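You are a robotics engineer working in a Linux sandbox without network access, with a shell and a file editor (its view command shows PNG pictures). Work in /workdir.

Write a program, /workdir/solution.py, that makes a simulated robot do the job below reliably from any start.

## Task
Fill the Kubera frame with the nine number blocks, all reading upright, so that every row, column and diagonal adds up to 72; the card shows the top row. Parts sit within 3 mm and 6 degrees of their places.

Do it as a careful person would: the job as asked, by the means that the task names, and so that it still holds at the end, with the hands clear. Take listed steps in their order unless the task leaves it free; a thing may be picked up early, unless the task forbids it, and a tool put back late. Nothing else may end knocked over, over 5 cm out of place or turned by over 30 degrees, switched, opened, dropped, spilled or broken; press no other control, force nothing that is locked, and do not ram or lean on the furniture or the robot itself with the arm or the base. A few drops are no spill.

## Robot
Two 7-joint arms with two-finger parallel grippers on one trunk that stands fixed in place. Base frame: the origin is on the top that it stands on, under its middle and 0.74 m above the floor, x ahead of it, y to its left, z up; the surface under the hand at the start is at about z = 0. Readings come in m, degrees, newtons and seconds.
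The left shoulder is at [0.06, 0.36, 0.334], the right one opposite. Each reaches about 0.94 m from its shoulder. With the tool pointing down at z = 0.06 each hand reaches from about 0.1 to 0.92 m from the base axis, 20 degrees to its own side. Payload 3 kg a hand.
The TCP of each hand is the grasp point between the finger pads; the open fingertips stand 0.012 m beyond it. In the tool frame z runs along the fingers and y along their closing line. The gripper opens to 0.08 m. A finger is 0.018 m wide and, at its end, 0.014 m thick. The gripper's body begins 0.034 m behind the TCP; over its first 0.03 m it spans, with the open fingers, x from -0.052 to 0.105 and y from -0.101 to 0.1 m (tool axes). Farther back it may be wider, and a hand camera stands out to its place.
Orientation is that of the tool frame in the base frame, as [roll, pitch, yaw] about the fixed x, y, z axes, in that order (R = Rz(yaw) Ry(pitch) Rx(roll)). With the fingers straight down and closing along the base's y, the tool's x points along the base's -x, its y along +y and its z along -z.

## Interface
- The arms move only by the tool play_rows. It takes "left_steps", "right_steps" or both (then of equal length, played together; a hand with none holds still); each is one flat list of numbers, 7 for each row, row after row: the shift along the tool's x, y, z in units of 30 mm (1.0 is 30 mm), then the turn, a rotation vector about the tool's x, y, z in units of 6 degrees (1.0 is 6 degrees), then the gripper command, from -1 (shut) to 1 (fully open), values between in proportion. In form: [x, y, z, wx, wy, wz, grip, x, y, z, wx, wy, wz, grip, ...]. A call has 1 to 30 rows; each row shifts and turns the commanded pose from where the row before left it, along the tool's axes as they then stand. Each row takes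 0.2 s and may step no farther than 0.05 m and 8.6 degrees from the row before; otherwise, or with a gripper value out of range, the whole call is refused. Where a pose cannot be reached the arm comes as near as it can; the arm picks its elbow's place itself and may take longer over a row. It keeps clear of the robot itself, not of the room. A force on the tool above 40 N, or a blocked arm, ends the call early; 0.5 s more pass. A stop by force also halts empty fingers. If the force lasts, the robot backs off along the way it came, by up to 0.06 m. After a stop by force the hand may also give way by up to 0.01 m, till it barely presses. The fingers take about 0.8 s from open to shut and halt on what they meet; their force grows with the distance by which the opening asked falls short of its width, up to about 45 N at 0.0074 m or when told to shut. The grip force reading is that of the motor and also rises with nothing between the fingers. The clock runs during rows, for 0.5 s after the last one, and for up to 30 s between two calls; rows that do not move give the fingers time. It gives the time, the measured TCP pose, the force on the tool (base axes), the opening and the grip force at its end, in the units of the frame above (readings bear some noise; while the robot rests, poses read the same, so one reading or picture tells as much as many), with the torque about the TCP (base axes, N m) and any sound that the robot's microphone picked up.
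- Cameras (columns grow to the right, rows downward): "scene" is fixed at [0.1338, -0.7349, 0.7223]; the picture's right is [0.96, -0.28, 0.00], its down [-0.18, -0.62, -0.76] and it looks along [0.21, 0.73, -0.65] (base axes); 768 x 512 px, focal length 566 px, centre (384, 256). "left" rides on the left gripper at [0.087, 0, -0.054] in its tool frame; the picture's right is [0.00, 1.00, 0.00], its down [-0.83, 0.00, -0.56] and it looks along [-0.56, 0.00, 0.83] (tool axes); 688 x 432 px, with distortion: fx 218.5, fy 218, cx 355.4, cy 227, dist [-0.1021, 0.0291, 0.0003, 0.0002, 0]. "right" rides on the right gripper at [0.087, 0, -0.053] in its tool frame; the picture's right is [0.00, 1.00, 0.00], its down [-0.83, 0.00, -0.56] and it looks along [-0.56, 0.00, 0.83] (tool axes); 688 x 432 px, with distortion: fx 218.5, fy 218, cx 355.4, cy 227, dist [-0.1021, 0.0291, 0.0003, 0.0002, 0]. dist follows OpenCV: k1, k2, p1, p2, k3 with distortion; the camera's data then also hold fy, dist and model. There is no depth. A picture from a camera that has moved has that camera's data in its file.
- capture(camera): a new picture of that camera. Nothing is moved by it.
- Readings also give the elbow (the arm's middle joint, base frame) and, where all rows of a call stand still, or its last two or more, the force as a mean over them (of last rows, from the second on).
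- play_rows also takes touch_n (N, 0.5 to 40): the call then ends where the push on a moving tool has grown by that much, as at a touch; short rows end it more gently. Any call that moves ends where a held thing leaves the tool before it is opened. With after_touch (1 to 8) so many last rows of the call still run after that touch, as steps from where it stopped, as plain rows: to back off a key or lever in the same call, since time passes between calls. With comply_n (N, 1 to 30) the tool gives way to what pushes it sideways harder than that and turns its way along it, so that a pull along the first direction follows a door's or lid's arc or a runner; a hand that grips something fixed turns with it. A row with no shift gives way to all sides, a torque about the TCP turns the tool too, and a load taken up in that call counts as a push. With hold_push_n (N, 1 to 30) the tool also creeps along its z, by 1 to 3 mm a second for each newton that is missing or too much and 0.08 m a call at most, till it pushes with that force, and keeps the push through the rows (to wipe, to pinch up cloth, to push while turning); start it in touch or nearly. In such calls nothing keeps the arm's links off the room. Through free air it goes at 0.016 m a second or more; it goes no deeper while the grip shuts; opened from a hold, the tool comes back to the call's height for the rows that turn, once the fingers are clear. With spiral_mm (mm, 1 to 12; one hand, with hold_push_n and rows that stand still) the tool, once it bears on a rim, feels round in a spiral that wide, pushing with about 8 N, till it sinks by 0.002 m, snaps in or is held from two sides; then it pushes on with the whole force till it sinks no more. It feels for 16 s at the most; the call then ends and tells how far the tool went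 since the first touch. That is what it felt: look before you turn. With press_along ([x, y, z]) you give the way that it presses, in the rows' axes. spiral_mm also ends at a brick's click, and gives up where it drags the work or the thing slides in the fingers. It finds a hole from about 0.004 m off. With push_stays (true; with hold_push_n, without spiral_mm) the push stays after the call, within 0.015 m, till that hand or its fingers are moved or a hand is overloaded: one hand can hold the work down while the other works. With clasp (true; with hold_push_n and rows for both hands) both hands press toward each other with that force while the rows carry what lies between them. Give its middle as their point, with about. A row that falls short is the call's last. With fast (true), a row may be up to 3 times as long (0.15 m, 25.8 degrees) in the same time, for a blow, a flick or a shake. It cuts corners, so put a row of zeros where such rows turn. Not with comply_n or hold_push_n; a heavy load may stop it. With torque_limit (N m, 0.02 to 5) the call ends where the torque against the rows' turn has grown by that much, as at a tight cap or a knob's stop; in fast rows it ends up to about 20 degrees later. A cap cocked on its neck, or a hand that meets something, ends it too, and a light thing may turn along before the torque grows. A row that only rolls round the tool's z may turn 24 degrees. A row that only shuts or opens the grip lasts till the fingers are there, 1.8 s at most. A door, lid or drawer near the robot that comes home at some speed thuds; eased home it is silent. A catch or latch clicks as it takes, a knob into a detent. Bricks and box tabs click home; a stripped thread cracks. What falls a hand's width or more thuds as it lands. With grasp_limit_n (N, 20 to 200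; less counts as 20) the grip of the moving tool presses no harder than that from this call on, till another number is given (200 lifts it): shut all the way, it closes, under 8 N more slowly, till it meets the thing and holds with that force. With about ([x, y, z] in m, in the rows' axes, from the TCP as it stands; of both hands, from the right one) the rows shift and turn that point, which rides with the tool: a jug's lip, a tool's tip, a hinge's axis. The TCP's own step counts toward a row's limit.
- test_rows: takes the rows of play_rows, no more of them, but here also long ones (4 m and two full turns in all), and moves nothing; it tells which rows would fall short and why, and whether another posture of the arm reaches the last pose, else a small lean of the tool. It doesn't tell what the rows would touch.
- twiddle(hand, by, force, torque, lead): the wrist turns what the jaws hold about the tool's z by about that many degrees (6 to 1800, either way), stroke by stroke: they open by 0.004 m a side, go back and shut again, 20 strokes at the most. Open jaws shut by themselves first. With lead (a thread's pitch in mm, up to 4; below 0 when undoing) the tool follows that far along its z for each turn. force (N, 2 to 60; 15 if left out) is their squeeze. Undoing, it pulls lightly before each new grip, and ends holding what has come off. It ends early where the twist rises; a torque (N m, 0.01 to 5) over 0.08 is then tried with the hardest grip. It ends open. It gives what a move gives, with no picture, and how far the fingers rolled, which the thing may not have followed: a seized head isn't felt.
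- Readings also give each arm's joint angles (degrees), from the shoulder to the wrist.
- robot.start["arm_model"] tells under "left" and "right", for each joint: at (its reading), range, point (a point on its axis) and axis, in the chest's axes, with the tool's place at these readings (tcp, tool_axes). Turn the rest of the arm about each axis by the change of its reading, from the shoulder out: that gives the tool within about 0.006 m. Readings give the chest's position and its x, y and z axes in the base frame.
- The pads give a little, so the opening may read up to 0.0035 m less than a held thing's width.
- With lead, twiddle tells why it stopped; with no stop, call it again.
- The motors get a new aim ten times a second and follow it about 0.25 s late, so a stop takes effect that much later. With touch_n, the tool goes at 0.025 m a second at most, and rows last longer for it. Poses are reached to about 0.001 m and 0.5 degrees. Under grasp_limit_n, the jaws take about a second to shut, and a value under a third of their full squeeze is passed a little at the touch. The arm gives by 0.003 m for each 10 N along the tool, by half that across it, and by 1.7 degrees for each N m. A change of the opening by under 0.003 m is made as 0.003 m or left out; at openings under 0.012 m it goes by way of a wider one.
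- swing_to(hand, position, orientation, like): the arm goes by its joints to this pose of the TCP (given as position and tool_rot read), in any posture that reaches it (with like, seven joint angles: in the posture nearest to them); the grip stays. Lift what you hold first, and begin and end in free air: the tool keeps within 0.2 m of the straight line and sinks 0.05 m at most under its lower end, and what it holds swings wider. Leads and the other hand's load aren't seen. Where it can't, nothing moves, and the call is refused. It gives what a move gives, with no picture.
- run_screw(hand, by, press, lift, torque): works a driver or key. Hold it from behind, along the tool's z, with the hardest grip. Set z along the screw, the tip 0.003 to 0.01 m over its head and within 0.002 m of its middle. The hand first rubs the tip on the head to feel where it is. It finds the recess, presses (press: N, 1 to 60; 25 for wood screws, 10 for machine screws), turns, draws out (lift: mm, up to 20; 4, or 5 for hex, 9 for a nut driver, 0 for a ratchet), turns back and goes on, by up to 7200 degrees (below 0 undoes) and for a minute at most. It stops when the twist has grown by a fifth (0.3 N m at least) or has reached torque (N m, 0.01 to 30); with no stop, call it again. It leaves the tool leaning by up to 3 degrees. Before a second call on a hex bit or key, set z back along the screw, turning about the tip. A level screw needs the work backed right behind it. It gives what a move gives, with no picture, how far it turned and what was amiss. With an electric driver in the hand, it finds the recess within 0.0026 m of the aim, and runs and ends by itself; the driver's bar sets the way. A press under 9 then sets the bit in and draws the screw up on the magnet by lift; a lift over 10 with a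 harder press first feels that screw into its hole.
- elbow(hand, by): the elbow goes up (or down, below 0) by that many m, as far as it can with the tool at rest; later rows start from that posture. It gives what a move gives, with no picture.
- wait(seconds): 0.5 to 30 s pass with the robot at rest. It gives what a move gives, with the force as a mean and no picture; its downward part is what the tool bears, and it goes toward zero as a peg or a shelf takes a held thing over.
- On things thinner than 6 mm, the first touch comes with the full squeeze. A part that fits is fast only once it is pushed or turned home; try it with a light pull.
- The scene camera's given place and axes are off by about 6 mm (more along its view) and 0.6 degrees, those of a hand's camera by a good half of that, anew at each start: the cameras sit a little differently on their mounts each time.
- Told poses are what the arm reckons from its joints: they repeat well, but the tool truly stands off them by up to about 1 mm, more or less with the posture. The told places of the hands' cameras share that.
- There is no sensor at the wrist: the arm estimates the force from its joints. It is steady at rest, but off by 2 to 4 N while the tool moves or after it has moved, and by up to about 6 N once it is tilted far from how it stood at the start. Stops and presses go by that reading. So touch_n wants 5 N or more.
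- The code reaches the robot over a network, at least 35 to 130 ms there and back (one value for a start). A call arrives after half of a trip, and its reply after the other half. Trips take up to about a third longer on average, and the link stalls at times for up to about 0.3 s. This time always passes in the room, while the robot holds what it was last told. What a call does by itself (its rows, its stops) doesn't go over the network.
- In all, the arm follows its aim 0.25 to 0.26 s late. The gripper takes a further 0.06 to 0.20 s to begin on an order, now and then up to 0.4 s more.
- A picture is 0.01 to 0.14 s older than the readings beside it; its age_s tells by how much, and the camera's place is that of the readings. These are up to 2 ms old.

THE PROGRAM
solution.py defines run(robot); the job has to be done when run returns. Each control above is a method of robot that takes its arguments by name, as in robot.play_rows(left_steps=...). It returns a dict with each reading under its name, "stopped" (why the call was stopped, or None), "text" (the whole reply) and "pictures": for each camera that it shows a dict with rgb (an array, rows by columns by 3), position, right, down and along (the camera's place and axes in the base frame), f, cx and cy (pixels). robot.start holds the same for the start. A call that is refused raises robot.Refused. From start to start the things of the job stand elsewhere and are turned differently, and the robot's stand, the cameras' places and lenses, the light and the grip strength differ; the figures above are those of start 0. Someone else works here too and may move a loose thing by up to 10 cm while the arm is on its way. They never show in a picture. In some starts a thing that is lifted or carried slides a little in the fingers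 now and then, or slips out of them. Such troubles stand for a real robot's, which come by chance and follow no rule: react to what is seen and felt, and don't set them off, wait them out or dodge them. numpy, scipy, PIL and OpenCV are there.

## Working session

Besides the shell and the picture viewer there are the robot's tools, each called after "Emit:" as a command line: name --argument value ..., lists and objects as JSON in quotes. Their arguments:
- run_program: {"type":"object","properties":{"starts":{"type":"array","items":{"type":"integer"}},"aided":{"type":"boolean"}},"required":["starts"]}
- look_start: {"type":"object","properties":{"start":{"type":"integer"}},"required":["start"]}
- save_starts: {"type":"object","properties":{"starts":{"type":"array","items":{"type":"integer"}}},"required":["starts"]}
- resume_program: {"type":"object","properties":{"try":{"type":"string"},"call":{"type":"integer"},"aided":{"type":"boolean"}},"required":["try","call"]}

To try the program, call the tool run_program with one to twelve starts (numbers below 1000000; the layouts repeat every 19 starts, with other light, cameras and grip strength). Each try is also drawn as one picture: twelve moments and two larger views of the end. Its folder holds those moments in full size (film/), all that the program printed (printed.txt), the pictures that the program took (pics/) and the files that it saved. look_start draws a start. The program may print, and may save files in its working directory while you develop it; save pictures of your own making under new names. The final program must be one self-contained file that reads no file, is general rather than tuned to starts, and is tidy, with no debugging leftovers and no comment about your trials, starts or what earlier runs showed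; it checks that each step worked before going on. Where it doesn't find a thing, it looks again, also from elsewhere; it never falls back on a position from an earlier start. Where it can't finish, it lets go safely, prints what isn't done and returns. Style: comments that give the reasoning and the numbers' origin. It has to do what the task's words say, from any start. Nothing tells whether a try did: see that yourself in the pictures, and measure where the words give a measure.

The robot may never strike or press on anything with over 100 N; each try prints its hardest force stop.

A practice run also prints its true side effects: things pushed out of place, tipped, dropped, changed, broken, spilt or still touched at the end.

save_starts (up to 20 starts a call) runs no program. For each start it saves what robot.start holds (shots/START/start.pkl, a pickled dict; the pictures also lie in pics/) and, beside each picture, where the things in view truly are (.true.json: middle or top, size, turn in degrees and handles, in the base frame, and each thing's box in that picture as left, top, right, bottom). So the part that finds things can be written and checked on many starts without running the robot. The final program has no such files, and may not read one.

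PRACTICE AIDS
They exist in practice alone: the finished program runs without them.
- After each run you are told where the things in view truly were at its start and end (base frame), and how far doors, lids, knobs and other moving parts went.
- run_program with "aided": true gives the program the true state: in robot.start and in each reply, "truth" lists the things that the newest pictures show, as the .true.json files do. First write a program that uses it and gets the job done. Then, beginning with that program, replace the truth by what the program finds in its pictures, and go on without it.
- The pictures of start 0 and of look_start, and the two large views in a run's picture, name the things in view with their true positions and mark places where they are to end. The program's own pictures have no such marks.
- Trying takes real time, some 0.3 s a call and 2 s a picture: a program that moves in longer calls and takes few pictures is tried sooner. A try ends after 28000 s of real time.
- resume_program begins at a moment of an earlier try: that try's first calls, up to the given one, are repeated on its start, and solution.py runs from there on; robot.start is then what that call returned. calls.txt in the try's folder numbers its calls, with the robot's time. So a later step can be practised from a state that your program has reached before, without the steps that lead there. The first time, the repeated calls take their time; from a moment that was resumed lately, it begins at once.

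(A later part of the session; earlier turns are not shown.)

Emit:
run_program --starts '[600010,600011,600012,600013,600014,600015,600016,600017,600018,831457]'

```text
start 600010: the program ran to its end; ended at 485 s after 298 calls; force stops 0; side effects: none; picture: runs/026_start600010/film.png
truly, at the start (base frame, m): kubera frame middle [0.328, -0.123, 0.021], turned -90.0 degrees; red number block middle [0.328, -0.345, 0.024], turned -6.0 degrees; white number block middle [0.436, 0.156, 0.022], turned 10.0 degrees; green number block middle [0.434, -0.298, 0.024], turned 58.0 degrees; blue number block middle [0.391, 0.081, 0.024], turned 170.0 degrees; purple number block middle [0.331, 0.022, 0.024], turned -170.0 degrees; orange number block middle [0.344, -0.27, 0.024], turned 127.0 degrees; black number block middle [0.245, 0.059, 0.024], turned -98.0 degrees; pink number block middle [0.424, 0.011, 0.024], turned 77.0 degrees; number square card middle [0.593, -0.131, 0.133], turned -89.0 degrees; grey felt board middle [0.328, -0.123, 0.005], turned -90.0 degrees
truly, at the end (base frame, m): kubera frame middle [0.328, -0.123, 0.021], turned -90.0 degrees; red number block middle [0.373, -0.066, 0.036], turned -90.0 degrees; white number block middle [0.373, -0.124, 0.036], turned -90.0 degrees; green number block middle [0.373, -0.18, 0.036], turned -90.0 degrees; blue number block middle [0.316, -0.066, 0.036], turned -90.0 degrees; yellow number block middle [0.316, -0.123, 0.036], turned -90.0 degrees; purple number block middle [0.316, -0.18, 0.036], turned -90.0 degrees; orange number block middle [0.259, -0.066, 0.036], turned -89.0 degrees; black number block middle [0.259, -0.123, 0.036], turned -90.0 degrees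; pink number block middle [0.259, -0.18, 0.036], turned -90.0 degrees
The square is complete.

start 600011: the program ran to its end; ended at 424 s after 287 calls; force stops 0; side effects: none; picture: runs/026_start600011/film.png
truly, at the start (base frame, m): kubera frame middle [0.335, -0.085, 0.021], turned -90.0 degrees; red number block middle [0.321, -0.25, 0.024], turned -162.0 degrees; white number block middle [0.188, 0.099, 0.02], turned -166.0 degrees; green number block middle [0.458, -0.231, 0.024], turned -102.0 degrees; blue number block middle [0.385, 0.143, 0.024], turned -70.0 degrees; yellow number block middle [0.286, -0.376, 0.02], turned 42.0 degrees; purple number block middle [0.337, 0.06, 0.024], turned -170.0 degrees; orange number block middle [0.439, -0.315, 0.024], turned 15.0 degrees; black number block middle [0.264, 0.183, 0.024], turned -84.0 degrees; pink number block middle [0.419, 0.06, 0.024], turned -102.0 degrees; number square card middle [0.612, -0.038, 0.133], turned -89.0 degrees; door lever middle [0.772, 0.761, 0.281], turned to -0.0 degrees (shut 0.0, open 40.0)
truly, at the end (base frame, m): kubera frame middle [0.335, -0.085, 0.021], turned -90.0 degrees; red number block middle [0.38, -0.028, 0.036], turned -90.0 degrees; white number block middle [0.38, -0.086, 0.036], turned -90.0 degrees; green number block middle [0.379, -0.142, 0.036], turned -90.0 degrees; blue number block middle [0.322, -0.028, 0.036], turned -90.0 degrees; yellow number block middle [0.323, -0.085, 0.036], turned -90.0 degrees; purple number block middle [0.322, -0.142, 0.036], turned -90.0 degrees; orange number block middle [0.266, -0.028, 0.036], turned -89.0 degrees; black number block middle [0.265, -0.085, 0.036], turned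 -90.0 degrees; pink number block middle [0.265, -0.142, 0.036], turned -90.0 degrees
truly, parts that move: door lever turns from 0 (shut) to 40 (open) degrees: -0 at the start, -0 to -0 on the way, -0 at the end
The square is complete.

start 600012: the program ran to its end; ended at 455 s after 286 calls; force stops 0; side effects: none; picture: runs/026_start600012/film.png
truly, at the start (base frame, m): kubera frame middle [0.328, -0.089, 0.021], turned -88.0 degrees; red number block middle [0.369, -0.313, 0.024], turned -15.0 degrees; white number block middle [0.2, 0.103, 0.024], turned 73.0 degrees; green number block middle [0.361, -0.227, 0.024], turned 28.0 degrees; blue number block middle [0.383, 0.127, 0.024], turned -32.0 degrees; yellow number block middle [0.228, -0.379, 0.02], turned 173.0 degrees; purple number block middle [0.33, 0.04, 0.024], turned 180.0 degrees; orange number block middle [0.43, -0.305, 0.024], turned 102.0 degrees; black number block middle [0.295, 0.103, 0.024], turned 63.0 degrees; pink number block middle [0.408, 0.059, 0.024], turned -100.0 degrees; number square card middle [0.595, -0.089, 0.133], turned -87.0 degrees; grey felt board middle [0.328, -0.089, 0.005], turned -88.0 degrees
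truly, at the end (base frame, m): kubera frame middle [0.328, -0.089, 0.021], turned -88.0 degrees; red number block middle [0.371, -0.03, 0.036], turned -88.0 degrees; white number block middle [0.373, -0.087, 0.036], turned -89.0 degrees; green number block middle [0.375, -0.144, 0.036], turned -89.0 degrees; blue number block middle [0.315, -0.032, 0.036], turned -89.0 degrees; yellow number block middle [0.316, -0.089, 0.036], turned -88.0 degrees; purple number block middle [0.318, -0.146, 0.036], turned -88.0 degrees; orange number block middle [0.258, -0.034, 0.036], turned -88.0 degrees; black number block middle [0.259, -0.091, 0.036], turned -88.0 degrees; pink number block middle [0.261, -0.148, 0.036], turned -88.0 degrees
The square is complete.

start 600013: the program ran to its end; ended at 476 s after 305 calls; force stops 0; side effects: none; picture: runs/026_start600013/film.png
truly, at the start (base frame, m): kubera frame middle [0.27, -0.107, 0.021], turned -90.0 degrees; red number block middle [0.387, -0.315, 0.024], turned -55.0 degrees; white number block middle [0.165, 0.118, 0.024], turned -72.0 degrees; green number block middle [0.369, -0.244, 0.024], turned 174.0 degrees; blue number block middle [0.364, 0.123, 0.024], turned 83.0 degrees; yellow number block middle [0.185, -0.285, 0.024], turned 69.0 degrees; purple number block middle [0.265, 0.058, 0.024], turned 149.0 degrees; orange number block middle [0.272, -0.297, 0.024], turned 96.0 degrees; black number block middle [0.422, 0.214, 0.015], turned 132.0 degrees; pink number block middle [0.351, 0.059, 0.024], turned 92.0 degrees; number square card middle [0.543, -0.165, 0.133], turned -93.0 degrees
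truly, at the end (base frame, m): kubera frame middle [0.27, -0.107, 0.021], turned -90.0 degrees; red number block middle [0.316, -0.05, 0.036], turned -90.0 degrees; white number block middle [0.315, -0.108, 0.036], turned -90.0 degrees; green number block middle [0.315, -0.164, 0.036], turned -90.0 degrees; blue number block middle [0.258, -0.05, 0.036], turned -90.0 degrees; yellow number block middle [0.258, -0.107, 0.036], turned -90.0 degrees; purple number block middle [0.258, -0.164, 0.036], turned -90.0 degrees; orange number block middle [0.201, -0.05, 0.036], turned -90.0 degrees; black number block middle [0.201, -0.107, 0.036], turned -89.0 degrees; pink number block middle [0.201, -0.164, 0.036], turned -90.0 degrees
Setback: block 27 is not where it was.
The square is complete.

start 600014: the program ran to its end; ended at 488 s after 321 calls; force stops 0; side effects: none; picture: runs/026_start600014/film.png
truly, at the start (base frame, m): kubera frame middle [0.335, -0.185, 0.021], turned -90.0 degrees; red number block middle [0.363, -0.411, 0.024], turned -54.0 degrees; white number block middle [0.269, -0.002, 0.024], turned 178.0 degrees; green number block middle [0.417, -0.33, 0.024], turned 173.0 degrees; blue number block middle [0.439, 0.027, 0.024], turned -68.0 degrees; yellow number block middle [0.188, -0.399, 0.02], turned 168.0 degrees; purple number block middle [0.337, -0.008, 0.024], turned 96.0 degrees; orange number block middle [0.456, -0.411, 0.024], turned -8.0 degrees; black number block middle [0.198, 0.072, 0.022], turned -138.0 degrees; pink number block middle [0.419, -0.04, 0.024], turned -102.0 degrees; number square card middle [0.61, -0.132, 0.133], turned -89.0 degrees; grey felt board middle [0.335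, -0.185, 0.005], turned -90.0 degrees
truly, at the end (base frame, m): kubera frame middle [0.335, -0.185, 0.021], turned -90.0 degrees; red number block middle [0.38, -0.128, 0.036], turned -90.0 degrees; white number block middle [0.38, -0.185, 0.036], turned -90.0 degrees; green number block middle [0.381, -0.242, 0.036], turned -89.0 degrees; blue number block middle [0.323, -0.128, 0.036], turned -90.0 degrees; yellow number block middle [0.323, -0.185, 0.036], turned -90.0 degrees; purple number block middle [0.324, -0.242, 0.036], turned -90.0 degrees; orange number block middle [0.266, -0.129, 0.036], turned -90.0 degrees; black number block middle [0.266, -0.186, 0.036], turned -90.0 degrees; pink number block middle [0.266, -0.242, 0.036], turned -90.0 degrees
The square is complete.

start 600015: the program ran to its end; ended at 514 s after 335 calls; force stops 0; side effects: none; picture: runs/026_start600015/film.png
truly, at the start (base frame, m): kubera frame middle [0.291, -0.142, 0.021], turned -91.0 degrees; red number block middle [0.364, -0.353, 0.024], turned -3.0 degrees; white number block middle [0.168, 0.063, 0.024], turned -72.0 degrees; green number block middle [0.371, -0.288, 0.024], turned 172.0 degrees; blue number block middle [0.339, 0.086, 0.024], turned 34.0 degrees; yellow number block middle [0.212, -0.328, 0.024], turned 68.0 degrees; purple number block middle [0.313, 0.014, 0.024], turned 16.0 degrees; orange number block middle [0.282, -0.346, 0.024], turned -64.0 degrees; black number block middle [0.421, 0.151, 0.02], turned 127.0 degrees; pink number block middle [0.388, 0.006, 0.024], turned -107.0 degrees; number square card middle [0.553, -0.165, 0.133], turned -87.0 degrees; grey felt board middle [0.291,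 -0.142, 0.005], turned -91.0 degrees
truly, at the end (base frame, m): kubera frame middle [0.29, -0.142, 0.021], turned -91.0 degrees; red number block middle [0.336, -0.086, 0.036], turned -91.0 degrees; white number block middle [0.335, -0.143, 0.036], turned -91.0 degrees; green number block middle [0.334, -0.2, 0.036], turned -91.0 degrees; blue number block middle [0.279, -0.085, 0.036], turned -92.0 degrees; yellow number block middle [0.279, -0.142, 0.036], turned -91.0 degrees; purple number block middle [0.277, -0.198, 0.036], turned -91.0 degrees; orange number block middle [0.222, -0.084, 0.036], turned -90.0 degrees; black number block middle [0.222, -0.141, 0.036], turned -90.0 degrees; pink number block middle [0.22, -0.197, 0.036], turned -91.0 degrees
Setback: the block left the fingers.
The square is complete.

start 600016: the program ran to its end; ended at 451 s after 306 calls; force stops 0; side effects: none; picture: runs/026_start600016/film.png
truly, at the start (base frame, m): kubera frame middle [0.237, 0.001, 0.021], turned -89.0 degrees; red number block middle [0.347, -0.142, 0.024], turned -168.0 degrees; white number block middle [0.152, 0.145, 0.024], turned -83.0 degrees; green number block middle [0.269, -0.13, 0.024], turned -16.0 degrees; blue number block middle [0.268, 0.219, 0.024], turned -1.0 degrees; yellow number block middle [0.162, -0.144, 0.024], turned 0.0 degrees; purple number block middle [0.236, 0.146, 0.024], turned -169.0 degrees; orange number block middle [0.348, -0.211, 0.024], turned -49.0 degrees; black number block middle [0.159, 0.211, 0.024], turned 160.0 degrees; pink number block middle [0.318, 0.148, 0.024], turned -101.0 degrees; number square card middle [0.509, 0.113, 0.133], turned -89.0 degrees
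truly, at the end (base frame, m): kubera frame middle [0.237, 0.001, 0.021], turned -89.0 degrees; red number block middle [0.281, 0.06, 0.036], turned -89.0 degrees; white number block middle [0.282, 0.002, 0.036], turned -89.0 degrees; green number block middle [0.284, -0.055, 0.036], turned -89.0 degrees; blue number block middle [0.224, 0.058, 0.036], turned -89.0 degrees; yellow number block middle [0.225, 0.002, 0.036], turned -89.0 degrees; purple number block middle [0.227, -0.056, 0.036], turned -89.0 degrees; orange number block middle [0.167, 0.057, 0.036], turned -89.0 degrees; black number block middle [0.168, 0.0, 0.036], turned -89.0 degrees; pink number block middle [0.17, -0.057, 0.036], turned -89.0 degrees
The square is complete.

start 600017: the program ran to its end; ended at 484 s after 312 calls; force stops 0; side effects: none; picture: runs/026_start600017/film.png
truly, at the start (base frame, m): kubera frame middle [0.335, 0.015, 0.021], turned -90.0 degrees; red number block middle [0.335, -0.207, 0.024], turned -6.0 degrees; white number block middle [0.441, 0.271, 0.024], turned 33.0 degrees; green number block middle [0.397, -0.163, 0.024], turned 74.0 degrees; blue number block middle [0.316, 0.236, 0.024], turned -4.0 degrees; yellow number block middle [0.185, -0.05, 0.02], turned 12.0 degrees; purple number block middle [0.337, 0.16, 0.024], turned -170.0 degrees; orange number block middle [0.331, -0.13, 0.024], turned -80.0 degrees; black number block middle [0.211, 0.247, 0.024], turned 81.0 degrees; pink number block middle [0.432, 0.158, 0.024], turned -48.0 degrees; number square card middle [0.608, -0.023, 0.133], turned -92.0 degrees; grey felt board middle [0.335, 0.015, 0.005], turned -90.0 degrees
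truly, at the end (base frame, m): kubera frame middle [0.335, 0.015, 0.021], turned -90.0 degrees; red number block middle [0.38, 0.072, 0.036], turned -90.0 degrees; white number block middle [0.38, 0.016, 0.036], turned -90.0 degrees; green number block middle [0.38, -0.042, 0.036], turned -90.0 degrees; blue number block middle [0.323, 0.072, 0.036], turned -90.0 degrees; yellow number block middle [0.323, 0.015, 0.036], turned -90.0 degrees; purple number block middle [0.323, -0.042, 0.036], turned -90.0 degrees; orange number block middle [0.266, 0.072, 0.036], turned -89.0 degrees; black number block middle [0.266, 0.015, 0.036], turned -90.0 degrees; pink number block middle [0.266, -0.041, 0.036], turned -90.0 degrees
The square is complete.

start 600018: the program ran to its end; ended at 590 s after 359 calls; force stops 0; side effects: none; picture: runs/026_start600018/film.png
truly, at the start (base frame, m): kubera frame middle [0.285, -0.185, 0.021], turned -90.0 degrees; red number block middle [0.285, -0.407, 0.024], turned -6.0 degrees; white number block middle [0.136, 0.009, 0.019], turned 89.0 degrees; green number block middle [0.361, -0.359, 0.024], turned 64.0 degrees; blue number block middle [0.349, 0.035, 0.024], turned 58.0 degrees; yellow number block middle [0.368, -0.425, 0.024], turned -75.0 degrees; purple number block middle [0.271, 0.01, 0.024], turned -109.0 degrees; orange number block middle [0.281, -0.344, 0.024], turned -169.0 degrees; black number block middle [0.263, 0.098, 0.021], turned 80.0 degrees; pink number block middle [0.354, -0.045, 0.024], turned -43.0 degrees; number square card middle [0.545, -0.133, 0.133], turned -93.0 degrees; grey felt board middle [0.285, -0.185, 0.005], turned -90.0 degrees
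truly, at the end (base frame, m): kubera frame middle [0.285, -0.185, 0.021], turned -90.0 degrees; red number block middle [0.33, -0.128, 0.036], turned -90.0 degrees; white number block middle [0.329, -0.185, 0.036], turned -90.0 degrees; green number block middle [0.329, -0.242, 0.036], turned -90.0 degrees; blue number block middle [0.273, -0.128, 0.036], turned -90.0 degrees; yellow number block middle [0.273, -0.185, 0.036], turned -90.0 degrees; purple number block middle [0.272, -0.242, 0.036], turned -90.0 degrees; orange number block middle [0.215, -0.128, 0.036], turned -90.0 degrees; black number block middle [0.216, -0.185, 0.036], turned -89.0 degrees; pink number block middle [0.215, -0.242, 0.036], turned -90.0 degrees
Setback: the left hand was stopped on its way.
The square is complete.

start 831457: the program ran to its end; ended at 518 s after 320 calls; force stops 0; side effects: none; picture: runs/026_start831457/film.png
truly, at the start (base frame, m): kubera frame middle [0.285, -0.185, 0.021], turned -90.0 degrees; red number block middle [0.285, -0.407, 0.024], turned -6.0 degrees; white number block middle [0.136, 0.009, 0.019], turned 89.0 degrees; green number block middle [0.361, -0.359, 0.024], turned 64.0 degrees; blue number block middle [0.349, 0.035, 0.024], turned 58.0 degrees; yellow number block middle [0.368, -0.425, 0.024], turned -75.0 degrees; purple number block middle [0.271, 0.01, 0.024], turned -109.0 degrees; orange number block middle [0.281, -0.344, 0.024], turned -169.0 degrees; black number block middle [0.263, 0.099, 0.021], turned 80.0 degrees; pink number block middle [0.354, -0.045, 0.024], turned -43.0 degrees; number square card middle [0.545, -0.133, 0.133], turned -93.0 degrees; grey felt board middle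 [0.285, -0.185, 0.005], turned -90.0 degrees
truly, at the end (base frame, m): kubera frame middle [0.285, -0.185, 0.021], turned -90.0 degrees; red number block middle [0.33, -0.128, 0.036], turned -90.0 degrees; white number block middle [0.33, -0.185, 0.036], turned -90.0 degrees; green number block middle [0.33, -0.242, 0.036], turned -90.0 degrees; blue number block middle [0.273, -0.128, 0.036], turned -90.0 degrees; yellow number block middle [0.273, -0.185, 0.036], turned -90.0 degrees; purple number block middle [0.273, -0.242, 0.036], turned -90.0 degrees; orange number block middle [0.216, -0.128, 0.036], turned -90.0 degrees; black number block middle [0.216, -0.185, 0.036], turned -89.0 degrees; pink number block middle [0.216, -0.242, 0.036], turned -90.0 degrees
The square is complete.
```

```bash
cd /workdir; cat runs/02[56]_*/printed.txt | sed 's/block 2[0-9]/block N/' | sort | uniq -c; grep -l "left the fingers" runs/02[56]_*/printed.txt | wc -l; awk '{$1="";$2="";print}' runs/026_start600018/calls.txt | sort | uniq -c | head -8
python3 - <<'EOF'
import glob,cv2,numpy as np,os
ims=[]
for run in sorted(glob.glob('/workdir/runs/02[56]_*')):
    f=sorted(glob.glob(run+'/pics/*.png'),key=lambda p:int(os.path.basename(p).split('_')[0]))
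    f=[p for p in f if 'scene' not in p][-1]
    im=cv2.imread(f)[60:340,215:495].copy(); cv2.putText(im,run[-6:],(4,14),0,.5,(0,255,255),1); ims.append(im)
cv2.imwrite('/tmp/ends.png',np.vstack([np.hstack(ims[i:i+5]) for i in range(0,20,5)]))
EOF
```

```text
      1 Setback: block N cannot be read in the fingers.
      2 Setback: block N is not where it was.
      8 Setback: the block left the fingers.
      2 Setback: the fingers did not close on block N.
      1 Setback: the left hand was stopped on its way.
      1 Setback: there is no room to grip block N that way.
     20 The square is complete.
4
     83   s capture
    229   s play_rows
      3   s swing_to
     44   s test_rows
```

View /tmp/ends.png

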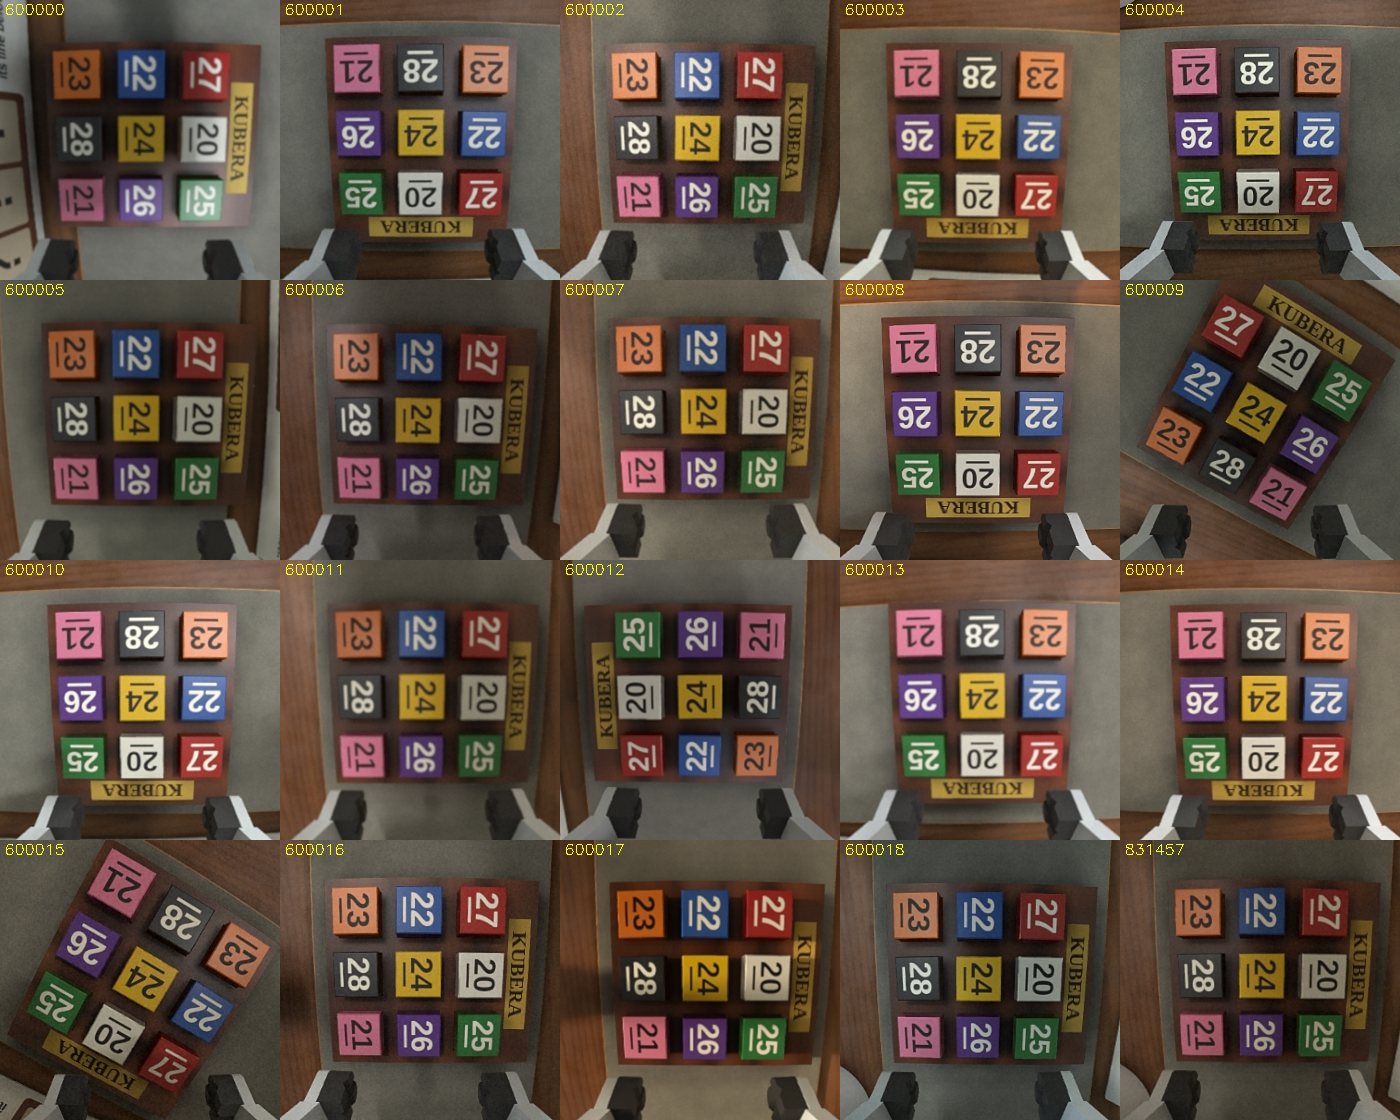

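```bash
cd /workdir && md5sum solution.py && python3 -c "import ast;ast.parse(open('solution.py').read());print('parses')" && grep -nE "open\(|imwrite|\.save\(|pickle|truth" solution.py | head
```

```text
d533538cc3fd63dab9a5e710e61ab018  solution.py
parses
```

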